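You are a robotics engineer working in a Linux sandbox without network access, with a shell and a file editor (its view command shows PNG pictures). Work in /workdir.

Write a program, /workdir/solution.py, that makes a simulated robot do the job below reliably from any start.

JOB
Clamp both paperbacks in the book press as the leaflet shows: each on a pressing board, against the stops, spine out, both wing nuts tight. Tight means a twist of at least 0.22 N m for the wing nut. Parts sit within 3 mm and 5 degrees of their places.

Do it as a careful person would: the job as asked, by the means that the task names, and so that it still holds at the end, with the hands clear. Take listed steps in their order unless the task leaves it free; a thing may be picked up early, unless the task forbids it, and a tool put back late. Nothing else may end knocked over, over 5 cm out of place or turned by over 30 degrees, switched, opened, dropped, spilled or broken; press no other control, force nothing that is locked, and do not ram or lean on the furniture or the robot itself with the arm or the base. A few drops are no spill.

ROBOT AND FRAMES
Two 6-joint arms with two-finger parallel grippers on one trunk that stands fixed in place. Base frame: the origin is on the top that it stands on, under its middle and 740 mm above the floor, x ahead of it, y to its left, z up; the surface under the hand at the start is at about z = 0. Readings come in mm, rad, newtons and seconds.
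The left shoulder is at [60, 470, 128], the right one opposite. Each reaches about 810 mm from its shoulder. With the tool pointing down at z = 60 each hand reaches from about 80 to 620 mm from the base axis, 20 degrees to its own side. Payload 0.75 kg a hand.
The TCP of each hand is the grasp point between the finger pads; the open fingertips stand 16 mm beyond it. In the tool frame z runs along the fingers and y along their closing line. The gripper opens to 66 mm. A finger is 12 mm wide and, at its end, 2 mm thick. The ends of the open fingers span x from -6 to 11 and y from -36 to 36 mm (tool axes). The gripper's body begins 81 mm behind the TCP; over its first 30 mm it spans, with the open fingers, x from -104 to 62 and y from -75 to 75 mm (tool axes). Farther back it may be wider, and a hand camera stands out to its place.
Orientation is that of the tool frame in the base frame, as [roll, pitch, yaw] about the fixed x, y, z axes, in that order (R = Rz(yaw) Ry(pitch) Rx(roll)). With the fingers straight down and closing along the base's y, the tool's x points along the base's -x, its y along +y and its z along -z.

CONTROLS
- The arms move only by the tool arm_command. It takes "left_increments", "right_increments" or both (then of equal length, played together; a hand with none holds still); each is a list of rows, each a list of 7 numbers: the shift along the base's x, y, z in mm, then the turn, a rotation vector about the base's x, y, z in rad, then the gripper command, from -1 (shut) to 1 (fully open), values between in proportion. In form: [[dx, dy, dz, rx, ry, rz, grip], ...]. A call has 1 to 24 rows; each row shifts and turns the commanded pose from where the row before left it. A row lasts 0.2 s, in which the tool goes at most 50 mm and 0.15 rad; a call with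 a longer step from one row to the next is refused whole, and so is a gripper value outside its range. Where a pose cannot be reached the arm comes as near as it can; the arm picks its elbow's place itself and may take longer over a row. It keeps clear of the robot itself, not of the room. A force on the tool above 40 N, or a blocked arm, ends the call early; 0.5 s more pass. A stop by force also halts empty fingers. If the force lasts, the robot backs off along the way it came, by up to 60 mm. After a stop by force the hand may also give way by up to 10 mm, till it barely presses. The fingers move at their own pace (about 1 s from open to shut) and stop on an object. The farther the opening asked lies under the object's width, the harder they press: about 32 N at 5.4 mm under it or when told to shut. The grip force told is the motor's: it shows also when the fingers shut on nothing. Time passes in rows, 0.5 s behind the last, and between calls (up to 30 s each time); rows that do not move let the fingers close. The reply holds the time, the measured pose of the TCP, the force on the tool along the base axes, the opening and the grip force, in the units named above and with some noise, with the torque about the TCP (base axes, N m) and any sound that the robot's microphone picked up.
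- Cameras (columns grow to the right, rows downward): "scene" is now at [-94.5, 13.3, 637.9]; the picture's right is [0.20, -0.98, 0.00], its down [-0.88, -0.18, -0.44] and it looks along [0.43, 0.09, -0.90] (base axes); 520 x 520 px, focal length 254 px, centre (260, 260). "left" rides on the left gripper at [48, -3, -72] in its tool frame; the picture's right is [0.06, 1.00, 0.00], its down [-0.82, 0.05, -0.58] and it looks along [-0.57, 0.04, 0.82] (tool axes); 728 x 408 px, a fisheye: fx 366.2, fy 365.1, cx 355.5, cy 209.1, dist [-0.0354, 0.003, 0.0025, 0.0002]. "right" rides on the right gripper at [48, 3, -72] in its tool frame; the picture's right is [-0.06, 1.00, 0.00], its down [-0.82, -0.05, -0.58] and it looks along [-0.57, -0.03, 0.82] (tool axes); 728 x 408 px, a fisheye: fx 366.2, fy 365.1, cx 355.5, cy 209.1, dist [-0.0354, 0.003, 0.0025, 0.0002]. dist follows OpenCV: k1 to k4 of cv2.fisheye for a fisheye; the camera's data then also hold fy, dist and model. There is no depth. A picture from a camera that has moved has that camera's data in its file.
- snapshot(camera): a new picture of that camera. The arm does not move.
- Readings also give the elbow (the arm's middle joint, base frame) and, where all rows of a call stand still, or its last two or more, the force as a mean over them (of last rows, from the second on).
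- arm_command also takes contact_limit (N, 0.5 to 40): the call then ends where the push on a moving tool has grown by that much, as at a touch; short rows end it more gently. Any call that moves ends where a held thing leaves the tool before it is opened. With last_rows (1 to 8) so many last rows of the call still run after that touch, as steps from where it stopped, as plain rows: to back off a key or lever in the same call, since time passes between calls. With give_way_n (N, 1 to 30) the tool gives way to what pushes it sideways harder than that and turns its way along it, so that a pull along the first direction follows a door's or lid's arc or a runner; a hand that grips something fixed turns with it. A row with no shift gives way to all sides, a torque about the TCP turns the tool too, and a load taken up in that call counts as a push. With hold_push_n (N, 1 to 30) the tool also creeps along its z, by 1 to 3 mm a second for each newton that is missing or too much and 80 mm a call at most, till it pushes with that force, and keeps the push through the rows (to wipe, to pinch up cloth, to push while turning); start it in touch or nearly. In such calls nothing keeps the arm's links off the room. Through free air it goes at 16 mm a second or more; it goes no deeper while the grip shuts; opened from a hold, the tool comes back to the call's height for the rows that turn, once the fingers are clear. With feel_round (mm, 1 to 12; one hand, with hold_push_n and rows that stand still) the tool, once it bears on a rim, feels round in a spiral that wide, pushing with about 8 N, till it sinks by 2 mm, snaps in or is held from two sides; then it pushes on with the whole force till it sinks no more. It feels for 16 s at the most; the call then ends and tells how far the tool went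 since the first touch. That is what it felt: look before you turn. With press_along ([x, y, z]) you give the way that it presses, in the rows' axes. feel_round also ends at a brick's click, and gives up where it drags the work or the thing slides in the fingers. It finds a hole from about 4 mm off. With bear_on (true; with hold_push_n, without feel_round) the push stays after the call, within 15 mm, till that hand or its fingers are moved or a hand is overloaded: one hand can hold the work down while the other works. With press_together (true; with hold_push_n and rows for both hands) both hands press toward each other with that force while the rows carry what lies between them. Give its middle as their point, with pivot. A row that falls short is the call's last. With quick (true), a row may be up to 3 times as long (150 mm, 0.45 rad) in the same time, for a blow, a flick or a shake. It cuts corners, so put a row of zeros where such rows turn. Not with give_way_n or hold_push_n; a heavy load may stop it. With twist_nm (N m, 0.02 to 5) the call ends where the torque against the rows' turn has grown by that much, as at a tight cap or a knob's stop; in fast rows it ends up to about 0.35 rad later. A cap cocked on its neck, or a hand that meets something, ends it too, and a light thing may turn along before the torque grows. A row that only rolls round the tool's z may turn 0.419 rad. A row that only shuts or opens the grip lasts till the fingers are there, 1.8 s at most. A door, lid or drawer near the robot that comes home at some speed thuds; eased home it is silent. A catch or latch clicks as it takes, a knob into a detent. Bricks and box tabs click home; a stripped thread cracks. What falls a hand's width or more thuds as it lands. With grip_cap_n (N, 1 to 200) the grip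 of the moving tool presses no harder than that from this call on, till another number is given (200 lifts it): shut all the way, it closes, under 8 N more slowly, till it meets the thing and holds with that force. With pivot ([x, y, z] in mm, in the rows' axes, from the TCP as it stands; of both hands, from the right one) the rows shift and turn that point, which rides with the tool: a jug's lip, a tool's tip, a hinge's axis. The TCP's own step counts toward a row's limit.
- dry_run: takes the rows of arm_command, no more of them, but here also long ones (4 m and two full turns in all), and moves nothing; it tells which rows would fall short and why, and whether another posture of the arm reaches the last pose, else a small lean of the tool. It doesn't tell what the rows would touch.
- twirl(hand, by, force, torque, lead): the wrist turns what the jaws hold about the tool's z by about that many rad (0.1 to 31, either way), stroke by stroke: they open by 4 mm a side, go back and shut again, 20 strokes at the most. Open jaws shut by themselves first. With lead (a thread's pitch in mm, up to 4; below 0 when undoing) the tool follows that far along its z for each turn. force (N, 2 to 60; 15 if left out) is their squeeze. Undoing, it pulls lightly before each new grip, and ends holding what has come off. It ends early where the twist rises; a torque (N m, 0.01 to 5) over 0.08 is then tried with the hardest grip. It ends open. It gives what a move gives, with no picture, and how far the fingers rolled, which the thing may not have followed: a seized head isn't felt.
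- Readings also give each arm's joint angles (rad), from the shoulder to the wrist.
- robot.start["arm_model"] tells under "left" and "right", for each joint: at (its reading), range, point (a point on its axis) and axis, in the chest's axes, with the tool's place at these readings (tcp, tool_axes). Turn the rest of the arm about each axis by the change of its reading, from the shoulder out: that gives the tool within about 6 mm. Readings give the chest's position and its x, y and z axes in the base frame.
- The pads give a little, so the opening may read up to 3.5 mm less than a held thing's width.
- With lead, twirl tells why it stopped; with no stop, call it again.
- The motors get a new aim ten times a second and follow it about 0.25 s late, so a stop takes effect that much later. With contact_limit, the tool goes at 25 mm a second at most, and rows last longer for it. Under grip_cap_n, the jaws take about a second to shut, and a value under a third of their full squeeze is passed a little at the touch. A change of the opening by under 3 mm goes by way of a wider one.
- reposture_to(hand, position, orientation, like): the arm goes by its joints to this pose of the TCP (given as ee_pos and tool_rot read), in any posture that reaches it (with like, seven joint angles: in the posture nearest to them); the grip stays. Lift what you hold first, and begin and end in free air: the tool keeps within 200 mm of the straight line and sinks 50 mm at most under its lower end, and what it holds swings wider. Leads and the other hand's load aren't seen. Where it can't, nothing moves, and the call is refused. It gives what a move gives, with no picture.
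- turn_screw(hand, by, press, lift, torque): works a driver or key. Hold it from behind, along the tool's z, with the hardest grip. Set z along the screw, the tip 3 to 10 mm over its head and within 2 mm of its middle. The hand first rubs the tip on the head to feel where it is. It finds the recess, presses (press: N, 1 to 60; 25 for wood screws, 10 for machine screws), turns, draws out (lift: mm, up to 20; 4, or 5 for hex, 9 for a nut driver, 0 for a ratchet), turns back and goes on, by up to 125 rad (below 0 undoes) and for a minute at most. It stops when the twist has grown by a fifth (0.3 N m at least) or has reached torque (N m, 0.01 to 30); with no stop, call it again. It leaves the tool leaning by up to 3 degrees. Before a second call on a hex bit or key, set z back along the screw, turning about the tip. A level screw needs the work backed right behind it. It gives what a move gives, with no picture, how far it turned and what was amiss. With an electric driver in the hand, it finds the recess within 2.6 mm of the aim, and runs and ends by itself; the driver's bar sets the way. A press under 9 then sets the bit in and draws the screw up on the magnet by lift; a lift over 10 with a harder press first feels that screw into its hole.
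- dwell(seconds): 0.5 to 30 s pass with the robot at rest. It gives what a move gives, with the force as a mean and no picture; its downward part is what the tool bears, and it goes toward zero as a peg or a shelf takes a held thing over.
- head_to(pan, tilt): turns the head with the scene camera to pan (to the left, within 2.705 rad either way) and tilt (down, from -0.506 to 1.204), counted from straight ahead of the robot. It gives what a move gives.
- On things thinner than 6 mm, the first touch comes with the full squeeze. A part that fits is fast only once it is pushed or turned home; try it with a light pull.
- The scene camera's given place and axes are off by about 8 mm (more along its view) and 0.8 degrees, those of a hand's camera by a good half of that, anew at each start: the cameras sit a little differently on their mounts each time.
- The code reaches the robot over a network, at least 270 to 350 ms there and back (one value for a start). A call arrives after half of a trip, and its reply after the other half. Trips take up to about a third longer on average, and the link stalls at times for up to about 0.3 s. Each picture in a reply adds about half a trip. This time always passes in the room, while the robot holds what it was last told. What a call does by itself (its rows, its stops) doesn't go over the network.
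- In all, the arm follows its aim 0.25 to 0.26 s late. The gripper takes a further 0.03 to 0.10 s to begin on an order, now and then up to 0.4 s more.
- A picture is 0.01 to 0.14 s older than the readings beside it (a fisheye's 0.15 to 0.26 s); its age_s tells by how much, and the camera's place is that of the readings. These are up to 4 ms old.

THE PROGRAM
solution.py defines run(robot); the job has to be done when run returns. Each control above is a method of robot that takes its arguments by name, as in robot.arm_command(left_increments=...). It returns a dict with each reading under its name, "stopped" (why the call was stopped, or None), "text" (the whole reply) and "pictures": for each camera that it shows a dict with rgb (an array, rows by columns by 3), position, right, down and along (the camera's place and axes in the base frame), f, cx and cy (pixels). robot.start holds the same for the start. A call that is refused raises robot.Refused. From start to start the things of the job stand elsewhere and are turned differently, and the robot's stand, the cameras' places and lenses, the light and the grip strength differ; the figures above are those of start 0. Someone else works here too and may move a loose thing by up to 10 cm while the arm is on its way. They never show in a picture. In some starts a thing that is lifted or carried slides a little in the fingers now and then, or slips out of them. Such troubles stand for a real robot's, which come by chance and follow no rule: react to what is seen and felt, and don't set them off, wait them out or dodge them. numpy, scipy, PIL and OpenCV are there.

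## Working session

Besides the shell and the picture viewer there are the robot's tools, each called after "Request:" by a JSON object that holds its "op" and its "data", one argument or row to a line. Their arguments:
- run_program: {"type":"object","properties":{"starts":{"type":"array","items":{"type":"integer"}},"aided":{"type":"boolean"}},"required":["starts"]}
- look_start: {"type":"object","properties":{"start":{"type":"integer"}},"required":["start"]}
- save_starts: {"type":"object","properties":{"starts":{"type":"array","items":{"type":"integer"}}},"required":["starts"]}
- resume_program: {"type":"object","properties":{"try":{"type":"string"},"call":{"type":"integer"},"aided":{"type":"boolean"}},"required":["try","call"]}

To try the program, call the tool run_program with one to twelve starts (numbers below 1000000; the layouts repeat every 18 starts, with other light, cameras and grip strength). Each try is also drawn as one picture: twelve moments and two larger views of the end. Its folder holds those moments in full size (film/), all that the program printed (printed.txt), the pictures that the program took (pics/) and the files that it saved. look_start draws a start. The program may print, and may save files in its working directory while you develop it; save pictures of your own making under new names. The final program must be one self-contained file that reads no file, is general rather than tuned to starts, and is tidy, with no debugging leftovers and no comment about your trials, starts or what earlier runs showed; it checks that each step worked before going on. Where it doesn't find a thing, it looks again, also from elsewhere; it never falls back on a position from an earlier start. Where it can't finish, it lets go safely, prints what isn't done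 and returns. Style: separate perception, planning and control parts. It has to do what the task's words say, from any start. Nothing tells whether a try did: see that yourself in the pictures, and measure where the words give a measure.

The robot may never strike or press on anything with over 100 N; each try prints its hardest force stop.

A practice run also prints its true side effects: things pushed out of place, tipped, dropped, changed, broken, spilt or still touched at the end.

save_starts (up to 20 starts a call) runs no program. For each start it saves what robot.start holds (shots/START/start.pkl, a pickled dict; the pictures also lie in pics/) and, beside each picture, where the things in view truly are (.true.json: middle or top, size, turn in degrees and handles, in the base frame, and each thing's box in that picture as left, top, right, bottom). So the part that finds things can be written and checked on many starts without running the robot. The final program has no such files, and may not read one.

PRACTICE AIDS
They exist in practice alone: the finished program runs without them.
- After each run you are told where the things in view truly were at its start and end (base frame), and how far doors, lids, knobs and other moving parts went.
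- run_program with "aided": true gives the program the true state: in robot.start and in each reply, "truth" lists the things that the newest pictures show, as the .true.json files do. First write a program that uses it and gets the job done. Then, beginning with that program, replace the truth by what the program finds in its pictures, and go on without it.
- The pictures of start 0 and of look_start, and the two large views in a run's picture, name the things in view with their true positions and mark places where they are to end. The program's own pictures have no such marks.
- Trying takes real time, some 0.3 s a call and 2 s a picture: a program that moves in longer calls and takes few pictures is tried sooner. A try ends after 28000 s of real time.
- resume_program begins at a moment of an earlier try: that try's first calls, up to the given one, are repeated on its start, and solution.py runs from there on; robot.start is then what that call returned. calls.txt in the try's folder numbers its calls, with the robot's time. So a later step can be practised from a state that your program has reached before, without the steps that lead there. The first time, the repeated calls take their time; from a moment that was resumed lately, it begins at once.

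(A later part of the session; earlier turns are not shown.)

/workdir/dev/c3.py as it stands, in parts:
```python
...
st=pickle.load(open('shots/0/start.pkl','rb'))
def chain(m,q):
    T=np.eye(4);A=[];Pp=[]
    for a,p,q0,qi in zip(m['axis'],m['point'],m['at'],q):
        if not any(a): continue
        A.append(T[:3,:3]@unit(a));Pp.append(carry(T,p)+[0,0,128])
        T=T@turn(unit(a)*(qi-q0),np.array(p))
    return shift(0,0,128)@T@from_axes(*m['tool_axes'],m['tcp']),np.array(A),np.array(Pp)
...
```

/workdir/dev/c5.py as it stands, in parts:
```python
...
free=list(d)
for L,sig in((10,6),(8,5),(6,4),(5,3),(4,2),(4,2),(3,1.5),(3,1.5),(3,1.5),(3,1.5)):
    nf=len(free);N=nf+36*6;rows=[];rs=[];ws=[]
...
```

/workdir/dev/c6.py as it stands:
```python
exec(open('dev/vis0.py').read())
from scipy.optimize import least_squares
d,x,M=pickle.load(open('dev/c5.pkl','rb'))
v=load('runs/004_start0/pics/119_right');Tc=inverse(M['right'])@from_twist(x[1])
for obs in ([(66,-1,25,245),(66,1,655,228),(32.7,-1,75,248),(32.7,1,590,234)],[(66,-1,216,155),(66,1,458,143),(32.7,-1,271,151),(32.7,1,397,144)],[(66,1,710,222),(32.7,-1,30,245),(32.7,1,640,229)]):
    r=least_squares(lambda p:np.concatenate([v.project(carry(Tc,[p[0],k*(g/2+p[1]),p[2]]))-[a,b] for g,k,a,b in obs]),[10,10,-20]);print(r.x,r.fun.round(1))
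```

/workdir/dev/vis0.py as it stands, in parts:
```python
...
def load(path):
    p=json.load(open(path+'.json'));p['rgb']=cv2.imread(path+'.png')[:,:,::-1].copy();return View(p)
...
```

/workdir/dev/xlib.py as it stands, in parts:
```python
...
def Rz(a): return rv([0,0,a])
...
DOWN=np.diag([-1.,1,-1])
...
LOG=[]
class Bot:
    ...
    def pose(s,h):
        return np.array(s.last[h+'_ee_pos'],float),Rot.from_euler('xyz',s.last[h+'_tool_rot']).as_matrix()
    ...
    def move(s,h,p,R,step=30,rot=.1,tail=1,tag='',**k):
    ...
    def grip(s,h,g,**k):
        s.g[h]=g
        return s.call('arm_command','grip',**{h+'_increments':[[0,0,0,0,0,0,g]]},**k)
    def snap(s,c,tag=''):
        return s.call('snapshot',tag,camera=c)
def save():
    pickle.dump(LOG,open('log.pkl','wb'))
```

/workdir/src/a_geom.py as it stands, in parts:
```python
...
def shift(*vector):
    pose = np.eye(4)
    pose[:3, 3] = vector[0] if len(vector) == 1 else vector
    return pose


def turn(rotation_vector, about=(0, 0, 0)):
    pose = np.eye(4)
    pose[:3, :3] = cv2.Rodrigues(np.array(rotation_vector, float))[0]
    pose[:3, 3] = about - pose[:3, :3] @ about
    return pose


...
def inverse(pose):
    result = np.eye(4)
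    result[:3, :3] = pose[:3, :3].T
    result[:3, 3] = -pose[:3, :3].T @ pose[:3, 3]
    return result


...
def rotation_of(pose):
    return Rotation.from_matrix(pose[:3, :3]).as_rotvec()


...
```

```bash
cd /workdir; sed -i 's/^d=dict(ax=5.*/d=dict(ax=7.5,bx=-2.5,az=17,ty=.7,ay=1.3,cx=-25,cy=6.9,dx=15.7,dy=20.4,kx=9.5,ky=6.9,kz=-43.6,wx=8,lx=19,lz=-53.5)/; s/((10,6),(8,5),(6,4)/((8,5),(6,4)/' dev/c5.py; time python3 dev/c5.py; python3 dev/c6.py
```

```text
left [ 47.3139  -2.8149 -71.1167  -0.4901  -0.4617   1.4598] [0.5275 0.6972 0.1623 0.0012 0.001  0.0008]
right [ 47.6325   2.905  -72.0677  -0.4691  -0.498    1.5748] [0.5823 0.4428 0.1785 0.0008 0.0011 0.0009]
0.15879702575727964 0.9900221729490022
{'ax': 7.29, 'bx': -2.61, 'az': 17.19, 'ty': 0.53, 'ay': 2.91, 'cx': -24.26, 'cy': 6.29, 'dx': 15.72, 'dy': 21.12, 'kx': 9.15, 'ky': 6.88, 'kz': -43.22, 'wx': 7.76, 'lx': 19.14, 'lz': -53.5}
[[ 2.4  0.8  1.9 -0.2  0.4 -0. ]
 [-1.1 -5.9 -0.6 -0.2 -0.1  0.7]
 [ 1.8 -6.2 -5.8  0.1  0.4  0.1]
 [ 2.   2.3  2.9 -0.1 -0.2  0.3]
 [-0.7 -2.   1.2  0.4  0.   0.1]
 [-1.7  1.5  7.8  0.4  0.3 -0.3]
 [-4.2  0.9 -6.6  0.2  0.2  0. ]
 [-4.8 -3.1 -0.4  0.4 -0.1  0.1]]
mean [ 0.001 -0.468  0.     0.001  0.     0.001] sd [3.75 2.68 4.67 0.26 0.26 0.26] [8.951e+00 6.157e+00 9.053e+00 1.300e-02 8.000e-03 1.200e-02]
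[ 17.62244479  25.36265618 -35.79895726] [ 2.   1.5  3.  -1.1  0.3  0.3 -1.  -0.5]
[ 6.95034933  1.01835125 17.91281297] [-0.2 -0.  -1.   0.3 -0.6 -0.5  0.2  0.3]
[ 24.98181318  26.38951027 -44.25431549] [-3.6 -0.7 -3.6  1.4 -0.  -0.4]
real	0m16.182s
user	0m15.373s
sys	0m2.278s
```

```bash
cd /workdir; cat > dev/k1.py <<'E'
exec(open('dev/c3.py').read().split("D=[];last")[0])
IDX=[0,1,3,4,5,6]
def ik(m,T,q):
    q=np.array(q,float)
    for _ in range(12):
        F,A,Pp=chain(m,q);J=np.vstack([np.cross(A,F[:3,3]-Pp).T,A.T]);e=np.r_[T[:3,3]-F[:3,3],rotation_of(T@inverse(F))]
        q[IDX]+=np.linalg.solve(J,e)
    return q
import matplotlib
E
python3 -c "import matplotlib" ; sed -i '$d' dev/k1.py; cat >> dev/k1.py <<'E'
prev={h:np.array(st[h+'_joint angles']) for h in HANDS};k0=0
for n,t,k,r,c in L:
    if n!='arm_command': continue
    for h in HANDS:
        if h+'_increments' in k and h=='right':
            T=shift(c[h][0]);T[:3,:3]=c[h][1];q=np.array(r[h+'_joint angles']);qc=ik(st['arm_model'][h],T,q)
            rows=np.array(k[h+'_increments']);tail=int((abs(rows[:,:6]).sum(1)==0).sum())
            print(len(rows),tail,'move',((qc-prev[h])[IDX]*1000).round().astype(int),'lag',((qc-q)[IDX]*1000).round().astype(int),'q2',q[1],'r',int(np.hypot(T[0,3]-60,T[1,3]+470)));prev[h]=qc
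E
python3 dev/k1.py | head -48
```

```text
4 1 move [ -56 -202  195    0   -3  -55] lag [  2 -15  10  -2  -1   2] q2 -0.166 r 304
1 1 move [0 0 0 0 0 0] lag [ 0 -5  8  0 -3  2] q2 -0.176 r 304
4 0 move [ 437  123 -100  251  164  468] lag [ -5  21 -14  15   6  -9] q2 -0.079 r 308
7 3 move [   0   36  265   -5 -292  -74] lag [ -7  19   3   7  -8 -15] q2 -0.042 r 308
1 0 move [   0  -27 -108    0  131   33] lag [ -5  -8 -10   7   4  -4] q2 -0.042 r 308
5 0 move [ 580 -229  234 -548 -213  635] lag [ -4 -12  11   5 -15  -2] q2 -0.267 r 282
5 3 move [   0   48  156  -16 -194   64] lag [-13  10   8  10 -19  -9] q2 -0.241 r 282
2 0 move [   0  -55 -211   19  253  -83] lag [ -8 -14 -11  16  -2 -11] q2 -0.271 r 282
12 0 move [ -362   198  -213   205   237 -1963] lag [  7   8  -4 -16   0   2] q2 -0.096 r 292
4 4 move [0 0 0 0 0 0] lag [  7   8  -2 -15  -2   4] q2 -0.096 r 292
1 1 move [0 0 0 0 0 0] lag [  7   8  -2 -15  -2   4] q2 -0.096 r 292
5 0 move [-663 -590  537  525 -357 -710] lag [ 10 -20  18  -8 -28   9] q2 -0.658 r 215
6 3 move [   0   31  196   32 -204 -103] lag [ 24   9  12 -15 -36  19] q2 -0.656 r 215
1 0 move [   0  -28 -137  -26  148   76] lag [ 27 -10  -2 -22 -26  25] q2 -0.665 r 215
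6 0 move [ 950  -13  -17 -677  -76 1860] lag [-1 24 -6 -3 -4  4] q2 -0.712 r 220
5 3 move [   0   20  134  -17 -149   41] lag [ -9  23   9   1 -19  -1] q2 -0.691 r 220
1 0 move [   0  -20 -134   17  149  -41] lag [ -6   3 -10   4  -1  -7] q2 -0.691 r 220
9 0 move [-1054  1049 -1043   438   786  -277] lag [ -4  21 -27   4  17  -1] q2 0.34 r 370
8 3 move [   0  133  295  -19 -421  -82] lag [-1 16 -4 -1 -2 -7] q2 0.478 r 370
4 0 move [   0 -133 -295   19  421   82] lag [  3 -25 -11   4   9   1] q2 0.386 r 370
7 0 move [  94 -309  346 -118 -491  800] lag [ -3 -24  10   7  -9  -6] q2 0.075 r 368
9 3 move [   0  160  324   13 -482  -43] lag [ -9  12   6  17  -9 -21] q2 0.199 r 368
4 0 move [   0 -160 -324  -13  482   43] lag [ -6 -17 -11   9   5  -9] q2 0.068 r 368
12 0 move [  -47  -122   145   -43  -136 -1617] lag [  3 -21  15 -11 -16  -3] q2 -0.049 r 353
9 3 move [   0  185  332   11 -517  -24] lag [  5  15  -1 -14 -13   8] q2 0.099 r 353
4 0 move [   0 -185 -332  -11  517   24] lag [  6 -25  -6 -16  -1   8] q2 -0.045 r 353
12 0 move [   -8   150  -184   -34   117 -1574] lag [  9 -11  21 -13 -35  -4] q2 0.091 r 382
9 3 move [   0  157  328    0 -485   -1] lag [  5   0  18 -13 -38   6] q2 0.237 r 382
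4 0 move [   0 -157 -328    0  485    1] lag [ 11 -39   7 -13 -22   8] q2 0.119 r 382
3 0 move [-192  151 -174  244  193 -184] lag [  2 -12  19  -2 -32  -3] q2 0.243 r 395
8 3 move [   0  127  306   10 -419 -107] lag [  4   4  16  -2 -42  -4] q2 0.353 r 395
4 0 move [   0 -127 -306  -10  419  107] lag [  4 -43  14  -9 -30   4] q2 0.274 r 395
18 0 move [ 527  191 -285  -30  151 2944] lag [ 2  7 -8 12  5  0] q2 0.414 r 433
4 3 move [  0   0  11  -1 -10  -2] lag [ 2  6  4 10 -6 -6] q2 0.415 r 433
1 0 move [  0   0 -11   1  10   2] lag [ 2  6 -3 10  1 -4] q2 0.415 r 433
5 0 move [ 436 -451  623 -500 -508  455] lag [  3 -22  11  -6 -14   6] q2 -0.007 r 374
4 3 move [ 0  1  6  0 -7  2] lag [ -2 -18  12   4 -11   1] q2 -0.01 r 374
1 0 move [ 0 -1 -6  0  7 -2] lag [ -2 -19   4   4  -5  -1] q2 -0.01 r 374
12 0 move [ -280   380  -528   142   431 -1918] lag [  4   0   6 -18 -14  -6] q2 0.351 r 425
4 3 move [  0   0  11   0 -11   2] lag [  4  -4  21 -18 -25  -3] q2 0.354 r 425
1 0 move [  0   0 -11   0  11  -2] lag [  4  -5  12 -18 -15  -4] q2 0.356 r 425
5 0 move [-420 -460  638  503 -517 -492] lag [  2 -28  22  -4 -29  -1] q2 -0.082 r 363
4 3 move [  0  11  48   8 -56 -23] lag [  6 -13  15 -10 -29   1] q2 -0.086 r 363
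1 0 move [  0 -11 -48  -8  56  23] lag [  8 -24   1 -18 -17  11] q2 -0.086 r 363
6 0 move [ 407 -237  229 -405 -213 1295] lag [ 10  -8   7 -15 -10  17] q2 -0.339 r 325
4 3 move [  0   6  31  -1 -37   2] lag [  3   0   5  -9 -10   9] q2 -0.34 r 325
10 1 move [-406  159 -402   45  628  363] lag [-4  6  4  0 -8 -3] q2 -0.187 r 304
1 1 move [0 0 0 0 0 0] lag [-4  4  6  0 -8 -3] q2 -0.185 r 304Traceback (most recent call last):
  File "<string>", line 1, in <module>
    import matplotlib
ModuleNotFoundError: No module named 'matplotlib'
```

```bash
cd /workdir; cat > dev/x3.py <<'E'
def run(robot):
    b=Bot(robot)
    h='left'
    def step(v,n=1,tail=0,**k):
        p0,R0=b.pose(h)
        r=robot.arm_command(left_increments=[[*map(float,np.array(v)/n),1]]*n+[[0,0,0,0,0,0,1]]*tail,**k);b.last=r
        LOG.append((v,n,tail,{a:c for a,c in r.items()}))
        p,R=b.pose(h);acc[:]+=v
        print('step',v,n,tail,'-> d',(p-p0).round(1),(Rot.from_matrix(R@R0.T).as_rotvec()*1000).round(0),'lag',(acc[:3]-(p-P0)).round(1),((acc[3:]-Rot.from_matrix(R@RR.T).as_rotvec())*1000).round(0),'F',r['left_contact_force'],r['stopped'])
    acc=np.zeros(6);P0,RR=b.pose(h)
    step([-60,60,-40,0,0,0],4,2)
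    for ax in range(3):
        for sg in(1,-1):
            for i in range(6):
                v=[0]*6;v[ax]=sg*1.;step(v)
    for i in range(2): step([0]*6)
    for ax in(3,5):
        for sg in(1,-1):
            for i in range(4):
                v=[0]*6;v[ax]=sg*.006;step(v)
    for i in range(4): step([0,0,-5,0,0,0],2)
    for i in range(4): step([0,0,5,0,0,0],2)
    step([0,0,-20,0,0,0],4,contact_limit=20)
    step([0,0,20,0,0,0],4,contact_limit=20)
    save()
E
cat dev/xlib.py dev/x3.py > solution.py
```

```text
(no output)
```

Request:
{"op": "run_program", "data": {
  "starts": [0]
}}

```text
start 0: the program ran to its end; ended at 74 s after 65 calls; force stops 0; side effects: none; picture: runs/005_start0/film.png
truly, at the start (base frame, mm): press base middle [178.0, 136.0, 67.0], turned -178.0 degrees; pressing board middle [237.0, 388.0, 27.0], turned -94.0 degrees; green paperback middle [348.0, -121.0, 61.0], turned -93.0 degrees; pressing board middle [355.0, 379.0, 27.0], turned -94.0 degrees; pink paperback middle [345.0, -176.0, 61.0], turned -93.0 degrees; press platen middle [201.0, -199.0, 43.0], turned -93.0 degrees; wing nut middle [300.0, -273.0, 20.0], turned 11.0 degrees; wing nut middle [396.0, -305.0, 20.0], turned -133.0 degrees; press parts holder middle [289.0, -204.0, 15.0], turned -93.0 degrees; book press leaflet middle [556.0, -6.0, 133.0], turned -93.0 degrees; chalk packet middle [630.0, -385.0, 70.0], turned -93.0 degrees; eraser packet middle [630.0, -385.0, 42.0], turned -88.0 degrees; staple packet middle [630.0, -385.0, 14.0], turned -91.0 degrees; book pocket packet middle [610.0, -505.0, 85.0], turned -88.0 degrees; board rest middle [296.0, 384.0, 11.0], turned -94.0 degrees; carbon paper packet middle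 [610.0, -505.0, 51.0], turned -91.0 degrees
truly, at the end (base frame, mm): press base middle [178.0, 136.0, 67.0], turned -178.0 degrees; pressing board middle [237.0, 388.0, 27.0], turned -94.0 degrees; green paperback middle [348.0, -121.0, 61.0], turned -93.0 degrees; pressing board middle [355.0, 379.0, 27.0], turned -94.0 degrees; pink paperback middle [345.0, -176.0, 61.0], turned -93.0 degrees; press platen middle [201.0, -199.0, 43.0], turned -93.0 degrees; wing nut middle [300.0, -273.0, 20.0], turned 11.0 degrees; wing nut middle [396.0, -305.0, 20.0], turned -133.0 degrees; press parts holder middle [289.0, -204.0, 15.0], turned -93.0 degrees; board rest middle [296.0, 384.0, 11.0], turned -94.0 degrees; chalk packet middle [630.0, -385.0, 70.0], turned -93.0 degrees; book press leaflet middle [556.0, -6.0, 133.0], turned -93.0 degrees; eraser packet middle [630.0, -385.0, 42.0], turned -88.0 degrees; staple packet middle [630.0, -385.0, 14.0], turned -91.0 degrees; book pocket packet middle [610.0, -505.0, 85.0], turned -88.0 degrees; carbon paper packet middle [610.0, -505.0, 51.0], turned -91.0 degrees
e
step [0, 0, 0, -0.006, 0, 0] 1 0 -> d [ 0.8 -1.   0.3] [-6. -3.  0.] lag [ 1.  -1.3 -5. ] [-2.  7.  2.] F [-0.4, -2.0, 3.4] None
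step [0, 0, 0, -0.006, 0, 0] 1 0 -> d [ 0.2 -1.4 -0.5] [-10.   3.   2.] lag [ 0.8  0.1 -4.5] [ 2.  4. -0.] F [3.8, -7.2, 7.3] None
step [0, 0, 0, 0, 0, 0.006] 1 0 -> d [ 0.   0.1 -0.2] [-0.  1.  7.] lag [ 0.8  0.  -4.3] [ 2.  3. -1.] F [2.8, -4.2, 4.2] None
step [0, 0, 0, 0, 0, 0.006] 1 0 -> d [ 0.   0.  -0.1] [0. 0. 0.] lag [ 0.8  0.  -4.2] [2. 3. 5.] F [2.8, -3.6, 3.5] None
step [0, 0, 0, 0, 0, 0.006] 1 0 -> d [-0.1  0.1 -0.2] [ 0. -0.  5.] lag [ 0.9 -0.1 -4. ] [2. 3. 6.] F [3.8, -4.6, 4.6] None
step [0, 0, 0, 0, 0, 0.006] 1 0 -> d [ 0.1 -0.3  0.1] [-0. -0.  3.] lag [ 0.8  0.2 -4.1] [2. 3. 9.] F [0.9, -2.4, 3.2] None
step [0, 0, 0, 0, 0, -0.006] 1 0 -> d [ 0.1  0.1 -0.1] [0. 0. 0.] lag [ 0.7  0.1 -4. ] [2. 3. 3.] F [0.7, -2.6, 3.2] None
step [0, 0, 0, 0, 0, -0.006] 1 0 -> d [ 0.   0.  -0.1] [0. 0. 0.] lag [ 0.7  0.1 -3.9] [ 2.  3. -3.] F [1.7, -2.2, 1.5] None
step [0, 0, 0, 0, 0, -0.006] 1 0 -> d [0. 0. 0.] [ 0.  0. -3.] lag [ 0.7  0.1 -3.9] [ 2.  3. -6.] F [1.2, -2.3, 1.1] None
step [0, 0, 0, 0, 0, -0.006] 1 0 -> d [-0.1  0.1 -0.1] [ 2. -1. -5.] lag [ 0.8  0.  -3.8] [-0.  4. -7.] F [1.1, -1.8, 1.3] None
step [0, 0, -5, 0, 0, 0] 2 0 -> d [ 0.1 -0.1 -3.1] [-3. -1.  0.] lag [ 0.7  0.1 -5.7] [ 3.  5. -7.] F [3.7, -6.5, 6.4] None
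step [0, 0, -5, 0, 0, 0] 2 0 -> d [-0.4  0.3 -5.1] [0. 0. 0.] lag [ 1.1 -0.2 -5.6] [ 3.  5. -7.] F [5.2, -5.9, 6.3] None
step [0, 0, -5, 0, 0, 0] 2 0 -> d [-0.4  0.4 -5.5] [ 1.  0. -2.] lag [ 1.5 -0.6 -5.1] [ 2.  5. -5.] F [3.5, -5.7, 5.0] None
step [0, 0, -5, 0, 0, 0] 2 0 -> d [ 0.6 -0.2 -3.5] [-5. -2.  0.] lag [ 0.9 -0.4 -6.6] [ 7.  7. -5.] F [2.3, -4.5, 6.0] None
step [0, 0, 5, 0, 0, 0] 2 0 -> d [-0.7  1.6 -0.1] [ 7.  5. -0.] lag [ 1.6 -2.  -1.5] [-0.  2. -5.] F [-4.7, 5.1, -6.0] None
step [0, 0, 5, 0, 0, 0] 2 0 -> d [-0.5  0.5  2.9] [ 5.  2. -0.] lag [ 2.1 -2.5  0.6] [-5. -0. -5.] F [-4.6, 5.7, -7.6] None
step [0, 0, 5, 0, 0, 0] 2 0 -> d [ 0.4 -0.4  4.9] [-1. -0.  0.] lag [ 1.7 -2.1  0.7] [-4. -0. -5.] F [-4.8, 7.2, -7.6] None
step [0, 0, 5, 0, 0, 0] 2 0 -> d [ 0.2 -0.3  4.8] [ 1.  0. -1.] lag [ 1.5 -1.8  0.9] [-5. -0. -4.] F [-4.1, 7.2, -8.3] None
step [0, 0, -20, 0, 0, 0] 4 0 -> d [  0.8  -1.3 -12.1] [-12.  -9.   1.] lag [ 0.7 -0.5 -7. ] [ 7.  9. -5.] F [3.8, -4.7, 5.0] None
step [0, 0, 20, 0, 0, 0] 4 0 -> d [-0.9  1.1 13. ] [12.  9. -2.] lag [ 1.6 -1.6  0. ] [-5. -0. -3.] F [-4.1, 6.7, -6.8] None
```

```bash
cd /workdir; cat runs/005_start0/printed.txt | sed 's/  */ /g'
```

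```text
step [-60, 60, -40, 0, 0, 0] 4 2 -> d [-56.9 59.3 -44.5] [17. 12. -0.] lag [-3.1 0.7 4.5] [-17. -12. 0.] F [11.4, -13.4, 4.8] None
step [1.0, 0, 0, 0, 0, 0] 1 0 -> d [-0.1 0.1 0.8] [-1. -1. 0.] lag [-2. 0.6 3.7] [-16. -11. 0.] F [9.3, -13.1, 2.7] None
step [1.0, 0, 0, 0, 0, 0] 1 0 -> d [-0.1 0.1 0.1] [ 0. 0. -2.] lag [-0.9 0.5 3.6] [-16. -11. 2.] F [7.9, -9.3, 1.6] None
step [1.0, 0, 0, 0, 0, 0] 1 0 -> d [0.2 0.3 0.1] [-0. -0. 2.] lag [-0.1 0.2 3.5] [-16. -11. 0.] F [3.8, -6.2, -1.8] None
step [1.0, 0, 0, 0, 0, 0] 1 0 -> d [0.1 0.1 0.2] [0. 0. 0.] lag [0.8 0.1 3.3] [-16. -11. 0.] F [2.2, -4.1, -1.8] None
step [1.0, 0, 0, 0, 0, 0] 1 0 -> d [0.8 0.7 0.3] [-2. -2. 2.] lag [ 1. -0.6 3. ] [-14. -9. -2.] F [4.1, -6.5, 0.0] None
step [1.0, 0, 0, 0, 0, 0] 1 0 -> d [ 0. -0.1 0.2] [0. 0. 0.] lag [ 2. -0.5 2.8] [-14. -9. -2.] F [2.6, -4.7, -1.9] None
step [-1.0, 0, 0, 0, 0, 0] 1 0 -> d [0.1 0. 0.2] [-2. -0. 0.] lag [ 0.9 -0.5 2.6] [-12. -9. -2.] F [1.9, -1.2, -2.5] None
step [-1.0, 0, 0, 0, 0, 0] 1 0 -> d [ 0. -0.2 0.2] [-0. -2. -2.] lag [-0.1 -0.3 2.4] [-12. -7. 0.] F [5.5, -8.0, 1.4] None
step [-1.0, 0, 0, 0, 0, 0] 1 0 -> d [-0.1 0. 0.1] [0. 0. 0.] lag [-1. -0.3 2.3] [-12. -7. 0.] F [9.3, -11.0, 4.1] None
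step [-1.0, 0, 0, 0, 0, 0] 1 0 -> d [-0.7 -0.4 0. ] [0. 0. 0.] lag [-1.3 0.1 2.3] [-12. -7. 0.] F [10.1, -12.2, 5.2] None
step [-1.0, 0, 0, 0, 0, 0] 1 0 -> d [-0.8 -0.2 0. ] [0. 0. 0.] lag [-1.5 0.3 2.3] [-12. -7. 0.] F [9.6, -12.4, 4.4] None
step [-1.0, 0, 0, 0, 0, 0] 1 0 -> d [-0.7 -0.4 -1. ] [0. 0. 0.] lag [-1.8 0.7 3.3] [-12. -7. 0.] F [10.0, -13.3, 5.5] None
step [0, 1.0, 0, 0, 0, 0] 1 0 -> d [-0.4 0.5 -0.5] [ 2. 2. -0.] lag [-1.4 1.2 3.8] [-14. -9. 0.] F [10.1, -14.7, 4.9] None
step [0, 1.0, 0, 0, 0, 0] 1 0 -> d [-0.7 1.1 0.6] [0. 0. 0.] lag [-0.7 1.1 3.2] [-14. -9. 0.] F [10.0, -13.9, 4.6] None
step [0, 1.0, 0, 0, 0, 0] 1 0 -> d [-0.4 0.9 0.1] [0. 0. 0.] lag [-0.3 1.2 3.1] [-14. -9. 0.] F [9.5, -13.6, 4.8] None
step [0, 1.0, 0, 0, 0, 0] 1 0 -> d [-0.6 1.2 -0.6] [ 0. -0. 2.] lag [0.3 1. 3.7] [-14. -9. -2.] F [9.7, -14.3, 4.1] None
step [0, 1.0, 0, 0, 0, 0] 1 0 -> d [-0.1 0.2 0. ] [0. 0. 0.] lag [0.4 1.8 3.7] [-14. -9. -2.] F [8.8, -14.2, 4.0] None
step [0, 1.0, 0, 0, 0, 0] 1 0 -> d [-0.2 1. 0.6] [0. 0. 0.] lag [0.6 1.8 3.1] [-14. -9. -2.] F [9.5, -14.3, 4.6] None
step [0, -1.0, 0, 0, 0, 0] 1 0 -> d [0.2 0.3 0. ] [ 0. -2. 1.] lag [0.4 0.5 3.1] [-14. -7. -3.] F [5.8, -9.3, 2.1] None
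step [0, -1.0, 0, 0, 0, 0] 1 0 -> d [0. 0. 0.1] [0. 0. 0.] lag [ 0.4 -0.5 3. ] [-14. -7. -3.] F [4.5, -6.7, -0.5] None
step [0, -1.0, 0, 0, 0, 0] 1 0 -> d [0. 0. 0.2] [-2. -0. 0.] lag [ 0.4 -1.5 2.8] [-12. -7. -3.] F [1.8, -1.4, -3.1] None
step [0, -1.0, 0, 0, 0, 0] 1 0 -> d [-1. -0.8 0.4] [ 0. 0. -3.] lag [ 1.4 -1.7 2.4] [-12. -7. 0.] F [-0.1, 1.4, -5.6] None
step [0, -1.0, 0, 0, 0, 0] 1 0 -> d [ 0.1 -0.2 0.3] [-2. -2. 0.] lag [ 1.3 -2.5 2.1] [-10. -5. 0.] F [-0.8, 2.9, -4.5] None
step [0, -1.0, 0, 0, 0, 0] 1 0 -> d [ 0.3 -0.7 1.1] [-1. -1. 0.] lag [ 1. -2.8 1. ] [-9. -4. 0.] F [-3.6, 5.9, -5.8] None
step [0, 0, 1.0, 0, 0, 0] 1 0 -> d [ 0.2 -0.4 0.9] [-4. -2. 0.] lag [ 0.8 -2.4 1.1] [-5. -2. 0.] F [-4.6, 6.3, -7.2] None
step [0, 0, 1.0, 0, 0, 0] 1 0 -> d [ 0.1 -0.2 0.4] [0. 0. 0.] lag [ 0.7 -2.2 1.7] [-5. -2. 0.] F [-3.0, 5.4, -6.7] None
step [0, 0, 1.0, 0, 0, 0] 1 0 -> d [-0.8 0.1 0.2] [ 2. -0. -0.] lag [ 1.5 -2.3 2.5] [-7. -2. 0.] F [-3.3, 6.2, -8.0] None
step [0, 0, 1.0, 0, 0, 0] 1 0 -> d [ 0.5 -0.6 2.4] [-2. 0. 0.] lag [ 1. -1.7 1.1] [-5. -2. 0.] F [-4.2, 6.2, -6.8] None
step [0, 0, 1.0, 0, 0, 0] 1 0 -> d [0. 0.1 1.4] [0. 0. 0.] lag [ 1. -1.8 0.7] [-5. -2. 0.] F [-2.9, 6.1, -7.9] None
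step [0, 0, 1.0, 0, 0, 0] 1 0 -> d [ 0. -0.1 0.4] [0. 0. 0.] lag [ 1. -1.7 1.3] [-5. -2. 0.] F [-1.4, 0.2, -4.9] None
step [0, 0, -1.0, 0, 0, 0] 1 0 -> d [-0.2 0. 0.2] [0. 0. 0.] lag [ 1.2 -1.7 0.1] [-5. -2. 0.] F [2.0, -0.8, -2.1] None
step [0, 0, -1.0, 0, 0, 0] 1 0 -> d [0. 0. 0.1] [-0. -2. -0.] lag [ 1.2 -1.7 -1. ] [-5. 0. 0.] F [2.9, -4.2, 1.4] None
step [0, 0, -1.0, 0, 0, 0] 1 0 -> d [0. 0. 0.] [0. 0. 0.] lag [ 1.2 -1.7 -2. ] [-5. 0. 0.] F [1.9, -1.3, 1.1] None
step [0, 0, -1.0, 0, 0, 0] 1 0 -> d [ 0.3 -0.5 0. ] [-3. -2. 0.] lag [ 0.9 -1.2 -3. ] [-2. 2. 0.] F [3.0, -4.1, 3.0] None
step [0, 0, -1.0, 0, 0, 0] 1 0 -> d [ 0.2 -0.3 -0.2] [0. 0. 0.] lag [ 0.7 -0.9 -3.8] [-2. 2. 0.] F [3.7, -5.5, 4.0] None
step [0, 0, -1.0, 0, 0, 0] 1 0 -> d [ 0.3 -0.4 -0.3] [-2. -1. 0.] lag [ 0.4 -0.5 -4.5] [0. 3. 0.] F [3.8, -4.4, 5.0] None
step [0, 0, 0, 0, 0, 0] 1 0 -> d [-0.1 0.1 -0.1] [0. 0. 0.] lag [ 0.5 -0.6 -4.4] [0. 3. 0.] F [3.3, -4.0, 4.0] None
step [0, 0, 0, 0, 0, 0] 1 0 -> d [ 0.2 0. -0.2] [0. 0. 0.] lag [ 0.3 -0.6 -4.2] [0. 3. 0.] F [4.7, -4.0, 4.8] None
step [0, 0, 0, 0.006, 0, 0] 1 0 -> d [-0.1 0.1 -0.1] [0. 0. 0.] lag [ 0.4 -0.7 -4.1] [6. 3. 0.] F [2.5, -5.0, 4.1] None
step [0, 0, 0, 0.006, 0, 0] 1 0 -> d [0. 0.5 0. ] [ 2. -0. -0.] lag [ 0.4 -1.2 -4.1] [10. 3. 0.] F [-2.1, 4.9, -3.4] None
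step [0, 0, 0, 0.006, 0, 0] 1 0 -> d [-0.7 -0.3 0. ] [ 1. -2. -0.] lag [ 1.1 -0.9 -4.1] [15. 5. 0.] F [-0.6, 3.0, -1.9] None
step [0, 0, 0, 0.006, 0, 0] 1 0 -> d [-0.9 1.7 0.3] [11. 3. -2.] lag [ 2. -2.6 -4.4] [10. 2. 2.] F [-7.5, 11.8, -6.5] None
step [0, 0, 0, -0.006, 0, 0] 1 0 -> d [ 0.1 -0.2 0.2] [-0. -2. 0.] lag [ 1.9 -2.4 -4.6] [4. 4. 2.] F [-4.0, 7.1, -3.3] None
step [0, 0, 0, -0.006, 0, 0] 1 0 -> d [ 0.1 -0.1 0.1] [0. 0. 0.] lag [ 1.8 -2.3 -4.7] [-2. 4. 2.] F [-3.8, 5.5, -1.5] None
step [0, 0, 0, -0.006, 0, 0] 1 0 -> d [ 0.8 -1. 0.3] [-6. -3. 0.] lag [ 1. -1.3 -5. ] [-2. 7. 2.] F [-0.4, -2.0, 3.4] None
step [0, 0, 0, -0.006, 0, 0] 1 0 -> d [ 0.2 -1.4 -0.5] [-10. 3. 2.] lag [ 0.8 0.1 -4.5] [ 2. 4. -0.] F [3.8, -7.2, 7.3] None
step [0, 0, 0, 0, 0, 0.006] 1 0 -> d [ 0. 0.1 -0.2] [-0. 1. 7.] lag [ 0.8 0. -4.3] [ 2. 3. -1.] F [2.8, -4.2, 4.2] None
step [0, 0, 0, 0, 0, 0.006] 1 0 -> d [ 0. 0. -0.1] [0. 0. 0.] lag [ 0.8 0. -4.2] [2. 3. 5.] F [2.8, -3.6, 3.5] None
step [0, 0, 0, 0, 0, 0.006] 1 0 -> d [-0.1 0.1 -0.2] [ 0. -0. 5.] lag [ 0.9 -0.1 -4. ] [2. 3. 6.] F [3.8, -4.6, 4.6] None
step [0, 0, 0, 0, 0, 0.006] 1 0 -> d [ 0.1 -0.3 0.1] [-0. -0. 3.] lag [ 0.8 0.2 -4.1] [2. 3. 9.] F [0.9, -2.4, 3.2] None
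step [0, 0, 0, 0, 0, -0.006] 1 0 -> d [ 0.1 0.1 -0.1] [0. 0. 0.] lag [ 0.7 0.1 -4. ] [2. 3. 3.] F [0.7, -2.6, 3.2] None
step [0, 0, 0, 0, 0, -0.006] 1 0 -> d [ 0. 0. -0.1] [0. 0. 0.] lag [ 0.7 0.1 -3.9] [ 2. 3. -3.] F [1.7, -2.2, 1.5] None
step [0, 0, 0, 0, 0, -0.006] 1 0 -> d [0. 0. 0.] [ 0. 0. -3.] lag [ 0.7 0.1 -3.9] [ 2. 3. -6.] F [1.2, -2.3, 1.1] None
step [0, 0, 0, 0, 0, -0.006] 1 0 -> d [-0.1 0.1 -0.1] [ 2. -1. -5.] lag [ 0.8 0. -3.8] [-0. 4. -7.] F [1.1, -1.8, 1.3] None
step [0, 0, -5, 0, 0, 0] 2 0 -> d [ 0.1 -0.1 -3.1] [-3. -1. 0.] lag [ 0.7 0.1 -5.7] [ 3. 5. -7.] F [3.7, -6.5, 6.4] None
step [0, 0, -5, 0, 0, 0] 2 0 -> d [-0.4 0.3 -5.1] [0. 0. 0.] lag [ 1.1 -0.2 -5.6] [ 3. 5. -7.] F [5.2, -5.9, 6.3] None
step [0, 0, -5, 0, 0, 0] 2 0 -> d [-0.4 0.4 -5.5] [ 1. 0. -2.] lag [ 1.5 -0.6 -5.1] [ 2. 5. -5.] F [3.5, -5.7, 5.0] None
step [0, 0, -5, 0, 0, 0] 2 0 -> d [ 0.6 -0.2 -3.5] [-5. -2. 0.] lag [ 0.9 -0.4 -6.6] [ 7. 7. -5.] F [2.3, -4.5, 6.0] None
step [0, 0, 5, 0, 0, 0] 2 0 -> d [-0.7 1.6 -0.1] [ 7. 5. -0.] lag [ 1.6 -2. -1.5] [-0. 2. -5.] F [-4.7, 5.1, -6.0] None
step [0, 0, 5, 0, 0, 0] 2 0 -> d [-0.5 0.5 2.9] [ 5. 2. -0.] lag [ 2.1 -2.5 0.6] [-5. -0. -5.] F [-4.6, 5.7, -7.6] None
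step [0, 0, 5, 0, 0, 0] 2 0 -> d [ 0.4 -0.4 4.9] [-1. -0. 0.] lag [ 1.7 -2.1 0.7] [-4. -0. -5.] F [-4.8, 7.2, -7.6] None
step [0, 0, 5, 0, 0, 0] 2 0 -> d [ 0.2 -0.3 4.8] [ 1. 0. -1.] lag [ 1.5 -1.8 0.9] [-5. -0. -4.] F [-4.1, 7.2, -8.3] None
step [0, 0, -20, 0, 0, 0] 4 0 -> d [ 0.8 -1.3 -12.1] [-12. -9. 1.] lag [ 0.7 -0.5 -7. ] [ 7. 9. -5.] F [3.8, -4.7, 5.0] None
step [0, 0, 20, 0, 0, 0] 4 0 -> d [-0.9 1.1 13. ] [12. 9. -2.] lag [ 1.6 -1.6 0. ] [-5. -0. -3.] F [-4.1, 6.7, -6.8] None
```

```bash
cd /workdir; cat > dev/k2.py <<'E'
exec(open('dev/k1.py').read().split("prev={")[0])
L=pickle.load(open('runs/005_start0/log.pkl','rb'));h='left';m=st['arm_model'][h]
def tcp(r,h):
    T=shift(r[h+'_ee_pos']);T[:3,:3]=Rotation.from_euler('xyz',r[h+'_tool_rot']).as_matrix();return T
C=shift(st[h+'_ee_pos'])@turn(np.pi*Y);rows=[]
for v,n,t,r in L:
    v=np.array(v,float);p=C[:3,3]+v[:3];C=turn(v[3:])@C;C[:3,3]=p
    q=ik(m,tcp(r,h),r[h+'_joint angles']);qc=ik(m,C,q);F,A,Pp=chain(m,q);J=np.vstack([np.cross(A,F[:3,3]-Pp).T/1000,A.T])
    tau=-J.T@np.r_[r[h+'_contact_force'],r[h+'_torque']];rows.append(np.r_[(qc-q)[IDX],tau,q[IDX]])
R=np.array(rows)
for j in range(6):
    a=np.polyfit(R[:,j],R[:,6+j],1);print(j,'k',a[0].round(1),'off',a[1].round(2),'res',np.std(np.polyval(a,R[:,j])-R[:,6+j]).round(3),'lag range',(np.percentile(R[:,j],[2,98])*1000).round(1),'tau range',np.percentile(R[:,6+j],[2,98]).round(2))
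L=pickle.load(open('runs/004_start0/log.pkl','rb'))
for h in HANDS:
  m=st['arm_model'][h];prev=np.array(st[h+'_joint angles']);out=[];off=inverse(tcp(st,h))@shift(st[h+'_ee_pos'])@turn(np.pi*Y)
  for n,t,k,r,c in L:
    if n=='arm_command' and h+'_increments' in k:
        q=np.array(r[h+'_joint angles']);F,A,Pp=chain(m,q);J=np.vstack([np.cross(A,F[:3,3]-Pp).T/1000,A.T])
        T=shift(c[h][0]);T[:3,:3]=c[h][1];qc=ik(m,T@off,q)
        tau=-J.T@np.r_[r[h+'_contact_force'],r[h+'_torque']];out.append(np.r_[(q-prev)[IDX],tau,(qc-q)[IDX],np.hypot(*(F[:2,3]-Pp[0,:2]))]);prev=q
  O=np.array(out)
  for j in range(6):
    s=''
    for sg in(1,-1):
        k=sg*O[:,j]>.02;s+=' dir%+d tau %.2f~%.2f lag %.1f~%.1f'%(sg,O[k,6+j].mean(),O[k,6+j].std(),1000*O[k,12+j].mean(),1000*O[k,12+j].std())
        if j in(1,2): s+=' vs r '+str(np.polyfit(O[k,-1]/400-1,O[k,6+j],1).round(2))
    print(h,j,s)
E
python3 dev/k2.py
```

```text
0 k 70.1 off 0.13 res 0.224 lag range [-4.2  2.8] tau range [-0.39  0.54]
1 k 1.5 off -0.24 res 1.11 lag range [-27.6   7. ] tau range [-2.16  1.62]
2 k 343.4 off -3.67 res 1.211 lag range [-1.  23.3] tau range [-3.89  4.95]
3 k -10.0 off 0.0 res 0.136 lag range [-3.4  4.5] tau range [-0.24  0.27]
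4 k -202.3 off -3.83 res 1.09 lag range [-27.6 -12.7] tau range [-1.67  3.09]
5 k 4.8 off 0.01 res 0.027 lag range [-9.1  6.6] tau range [-0.07  0.06]
left 0  dir+1 tau 0.14~0.39 lag 2.8~8.7 dir-1 tau 0.12~0.44 lag 0.5~8.1
left 1  dir+1 tau 0.16~1.31 lag 6.9~16.2 vs r [-2.55 -0.48] dir-1 tau -0.44~1.16 lag -15.4~13.6 vs r [-3.16 -1.5 ]
left 2  dir+1 tau 2.63~1.22 lag 28.4~7.6 vs r [1.58 3.21] dir-1 tau -2.75~2.07 lag 13.0~10.2 vs r [-1.23 -3.1 ]
left 3  dir+1 tau -0.21~0.28 lag -2.7~7.9 dir-1 tau 0.06~0.33 lag -11.2~10.8
left 4  dir+1 tau -0.97~1.34 lag -23.3~6.7 dir-1 tau 0.87~1.08 lag -37.5~8.5
left 5  dir+1 tau 0.02~0.04 lag 11.0~11.6 dir-1 tau -0.01~0.03 lag -4.1~8.4
right 0  dir+1 tau -0.04~0.40 lag 2.0~3.2 dir-1 tau 0.01~0.52 lag -1.7~2.4
right 1  dir+1 tau 0.27~1.39 lag 6.0~6.9 vs r [-2.51 -0.05] dir-1 tau -0.78~1.12 lag -22.2~12.1 vs r [-2.24 -1.17]
right 2  dir+1 tau 2.76~1.17 lag 13.9~5.0 vs r [1.16 2.98] dir-1 tau -2.85~1.43 lag 0.2~7.7 vs r [-3.09 -3.3 ]
right 3  dir+1 tau -0.03~0.41 lag 1.7~6.4 dir-1 tau 0.10~0.25 lag -3.0~5.9
right 4  dir+1 tau -0.71~1.34 lag -10.9~7.9 dir-1 tau 0.79~1.26 lag -22.6~4.9
right 5  dir+1 tau 0.01~0.03 lag 3.1~5.3 dir-1 tau -0.02~0.03 lag -4.9~4.4
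```

```bash
cd /workdir; cat > dev/k3.py <<'E'
exec(open('dev/k2.py').read().split("for j in range(6)")[0])
np.set_printoptions(linewidth=160,suppress=True)
W=np.array([np.r_[r[h+'_contact_force'],r[h+'_torque']] for v,n,t,r in L])
for i in list(range(0,65,3))+[61,62,64]: print(i,L[i][0],(R[i,:6]*1000).round(1),W[i],R[i,6:12].round(2))
A=np.c_[R[:,:6]*1000,np.ones(len(R))];X_=np.linalg.lstsq(A,W,rcond=None)[0];print(X_.round(3));print((A@X_-W).std(0).round(3))
print((np.linalg.inv(J.T).T).round(2));print((J.T@X_[:6].T).round(3))
E
python3 dev/k3.py
```

```text
0 [-60, 60, -40, 0, 0, 0] [  5.2 -31.5  25.7   0.6 -27.7   7. ] [ 11.4  -13.4    4.8    0.3    0.23  -0.02] [0.57 0.32 4.95 0.29 3.09 0.02]
3 [1.0, 0, 0, 0, 0, 0] [ -0.5 -23.1  18.2   0.8 -27.1   1.3] [ 3.8  -6.2  -1.8   0.01  0.07 -0.01] [-0.2  -1.24  1.04 -0.15  1.41  0.01]
6 [1.0, 0, 0, 0, 0, 0] [ -4.1 -15.1  10.1   1.3 -24.3  -4.6] [ 2.6  -4.7  -1.9   0.12  0.14  0.03] [-0.21 -1.28  0.45 -0.17  0.9  -0.03]
9 [-1.0, 0, 0, 0, 0, 0] [  1.6 -19.5  17.5   1.8 -24.5   3.2] [  9.3  -11.     4.1    0.26   0.21  -0.01] [0.44 0.27 4.07 0.22 2.51 0.01]
12 [-1.0, 0, 0, 0, 0, 0] [  1.9 -24.   19.9   1.6 -22.5   3.5] [ 10.   -13.3    5.5    0.28   0.28  -0.03] [0.16 0.62 4.94 0.04 2.9  0.03]
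15 [0, 1.0, 0, 0, 0, 0] [ -1.8 -24.2  20.7   1.2 -25.8  -0.1] [  9.5  -13.6    4.8    0.25   0.23   0.05] [ 0.01  0.38  4.79 -0.07  2.95 -0.05]
18 [0, 1.0, 0, 0, 0, 0] [ -4.6 -24.1  20.3   1.2 -25.5  -5.1] [  9.5  -14.3    4.6    0.23   0.21   0.03] [-0.18  0.28  4.9  -0.14  3.09 -0.03]
21 [0, -1.0, 0, 0, 0, 0] [  0.6 -13.6   7.9   1.6 -20.8  -1. ] [ 1.8  -1.4  -3.1   0.03  0.08 -0.02] [ 0.23 -1.4  -0.49  0.08  0.38  0.02]
24 [0, -1.0, 0, 0, 0, 0] [  0.9  -5.6   3.7   2.3 -20.5   2.4] [-3.6   5.9  -5.8  -0.05 -0.04 -0.04] [ 0.14 -1.68 -3.18  0.09 -1.29  0.04]
27 [0, 0, 1.0, 0, 0, 0] [ -1.2  -4.5  -2.7   2.8 -12.4   0.3] [-3.3   6.2  -8.   -0.34 -0.19 -0.05] [ 0.28 -2.18 -3.52  0.13 -0.97  0.05]
30 [0, 0, 1.0, 0, 0, 0] [ -0.4  -5.7   2.9   1.6 -15.1   1.1] [-1.4   0.2  -4.9  -0.33 -0.18  0.  ] [-0.4  -1.43 -1.29 -0.25  0.2   0.  ]
33 [0, 0, -1.0, 0, 0, 0] [ -1.7  -3.9  11.5   3.2 -24.5  -0.2] [ 1.9  -1.3   1.1   0.3   0.29 -0.02] [ 0.29 -0.15  0.38  0.1   0.01  0.02]
36 [0, 0, -1.0, 0, 0, 0] [ -1.6  -4.2  20.4   2.8 -27.2  -0.1] [ 3.8  -4.4   5.    0.31  0.25 -0.04] [0.18 1.09 2.35 0.1  0.75 0.04]
39 [0, 0, 0, 0.006, 0, 0] [  0.5  -0.4  14.2  -0.6 -19.8   2.2] [ 2.5  -5.    4.1   0.3   0.25 -0.02] [-0.34  0.77  2.04 -0.19  0.71  0.02]
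42 [0, 0, 0, 0.006, 0, 0] [  1.5   9.7   2.   -3.7 -15.1   5.5] [-7.5  11.8  -6.5  -0.37 -0.16 -0.02] [ 0.23 -1.04 -4.56  0.02 -2.37  0.02]
45 [0, 0, 0, -0.006, 0, 0] [ -3.9  -0.3  17.    7.2 -27.   -0.7] [-0.4  -2.    3.4   0.37  0.15  0.  ] [-0.57  0.81  0.93 -0.2  -0.12  0.  ]
48 [0, 0, 0, 0, 0, 0.006] [ -2.5  -3.8  18.8   1.6 -24.4   3.8] [ 2.8  -3.6   3.5   0.27  0.25 -0.01] [ 0.08  0.64  1.67 -0.    0.54  0.01]
51 [0, 0, 0, 0, 0, -0.006] [ -2.4  -4.3  18.8   1.5 -23.9   1.9] [ 0.7  -2.6   3.2   0.24  0.24 -0.02] [-0.37  0.71  1.17 -0.24  0.17  0.02]
54 [0, 0, 0, 0, 0, -0.006] [ -3.5  -4.6  18.5   3.5 -24.4  -9.3] [ 1.1  -1.8   1.3   0.09  0.11  0.06] [ 0.01  0.21  0.71 -0.07  0.28 -0.06]
57 [0, 0, -5, 0, 0, 0] [ -4.    1.   15.8   3.3 -25.   -7.9] [ 3.5  -5.7   5.    0.29  0.22  0.03] [-0.12  1.15  2.67 -0.09  0.96 -0.03]
60 [0, 0, 5, 0, 0, 0] [ -2.4  -0.6  -1.4   3.2 -14.9  -6.2] [-4.6   5.7  -7.6  -0.31 -0.19  0.07] [-0.12 -2.1  -3.58 -0.13 -1.07 -0.07]
63 [0, 0, -20, 0, 0, 0] [ -2.7   4.5  17.7   3.7 -24.   -6.7] [ 3.8  -4.7   5.    0.3   0.23  0.  ] [0.16 1.2  2.53 0.07 0.83 0.  ]
61 [0, 0, 5, 0, 0, 0] [ -1.8  -1.9  -0.    2.6 -14.1  -5.6] [-4.8   7.2  -7.6  -0.35 -0.17 -0.04] [ 0.04 -1.96 -3.83 -0.02 -1.32  0.04]
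62 [0, 0, 5, 0, 0, 0] [ -2.1  -3.6   1.6   3.2 -14.7  -4.9] [-4.1   7.2  -8.3  -0.35 -0.17 -0.03] [ 0.27 -2.22 -3.91  0.09 -1.24  0.03]
64 [0, 0, 20, 0, 0, 0] [ -2.7  -3.8   4.8   3.2 -17.8  -4.4] [-4.1   6.7  -6.8  -0.32 -0.2  -0.01] [ 0.18 -1.68 -3.38  0.07 -1.17  0.01]
[[ 0.155  0.202 -0.124 -0.016 -0.012 -0.004]
 [-0.234  0.352  0.062  0.001  0.    -0.   ]
 [ 0.512 -0.774  0.736  0.016  0.01   0.   ]
 [ 0.114 -0.19   0.246  0.018 -0.001 -0.007]
 [ 0.255 -0.441  0.24  -0.023 -0.016 -0.001]
 [-0.087  0.11   0.017  0.006  0.004 -0.005]
 [-0.814  1.02  -4.061 -0.671 -0.39  -0.02 ]]
[1.686 2.285 1.649 0.109 0.082 0.025]
[[-2.12 -1.48 -0.    0.3  -0.42 -0.01]
 [ 1.91 -2.74 -0.25  0.55  0.38  0.  ]
 [-2.47  3.54 -3.02 -0.7  -0.49 -0.  ]
 [-0.04 -0.03  0.   -0.57  0.81  0.02]
 [ 0.56 -0.81  3.27  0.97  0.68  0.  ]
 [-2.12 -1.48 -0.01  0.34 -0.49  0.99]]
[[-0.089 -0.004  0.01   0.013  0.018  0.008]
 [ 0.022 -0.052 -0.198 -0.065 -0.084 -0.009]
 [ 0.034  0.077 -0.405 -0.108 -0.212  0.033]
 [-0.049 -0.003  0.004 -0.009  0.009  0.001]
 [-0.005  0.086 -0.164 -0.03  -0.128  0.035]
 [-0.004 -0.     0.    -0.007 -0.001 -0.005]]
```

```bash
cd /workdir; cat > dev/x4.py <<'E'
def run(robot):
    b=Bot(robot)
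    h='left'
    pin=np.array([178,136,0])+Rz(-178*D)@[-45,51,0]
    R=Rz(-90*D)@DOWN
    b.move(h,pin+[0,0,200],R)
    b.move(h,pin+[-2,2,72],R,step=20,tail=2)
    b.grip(h,-1)
    b.snap(h)
    for i in range(8):
        r=b.move(h,b.cmd[h][0]+[10,0,0],R,step=5,tail=2)
        print([ (t['centre'],t['yaw'],t['tilt']) for t in r.get('truth',[]) if t['name']=='press base'])
        if r['stopped']: break
    b.grip(h,1)
    b.move(h,b.cmd[h][0]+[0,0,120],R)
    b.snap('scene')
E
cat dev/xlib.py dev/x4.py > solution.py
```

```text
(no output)
```

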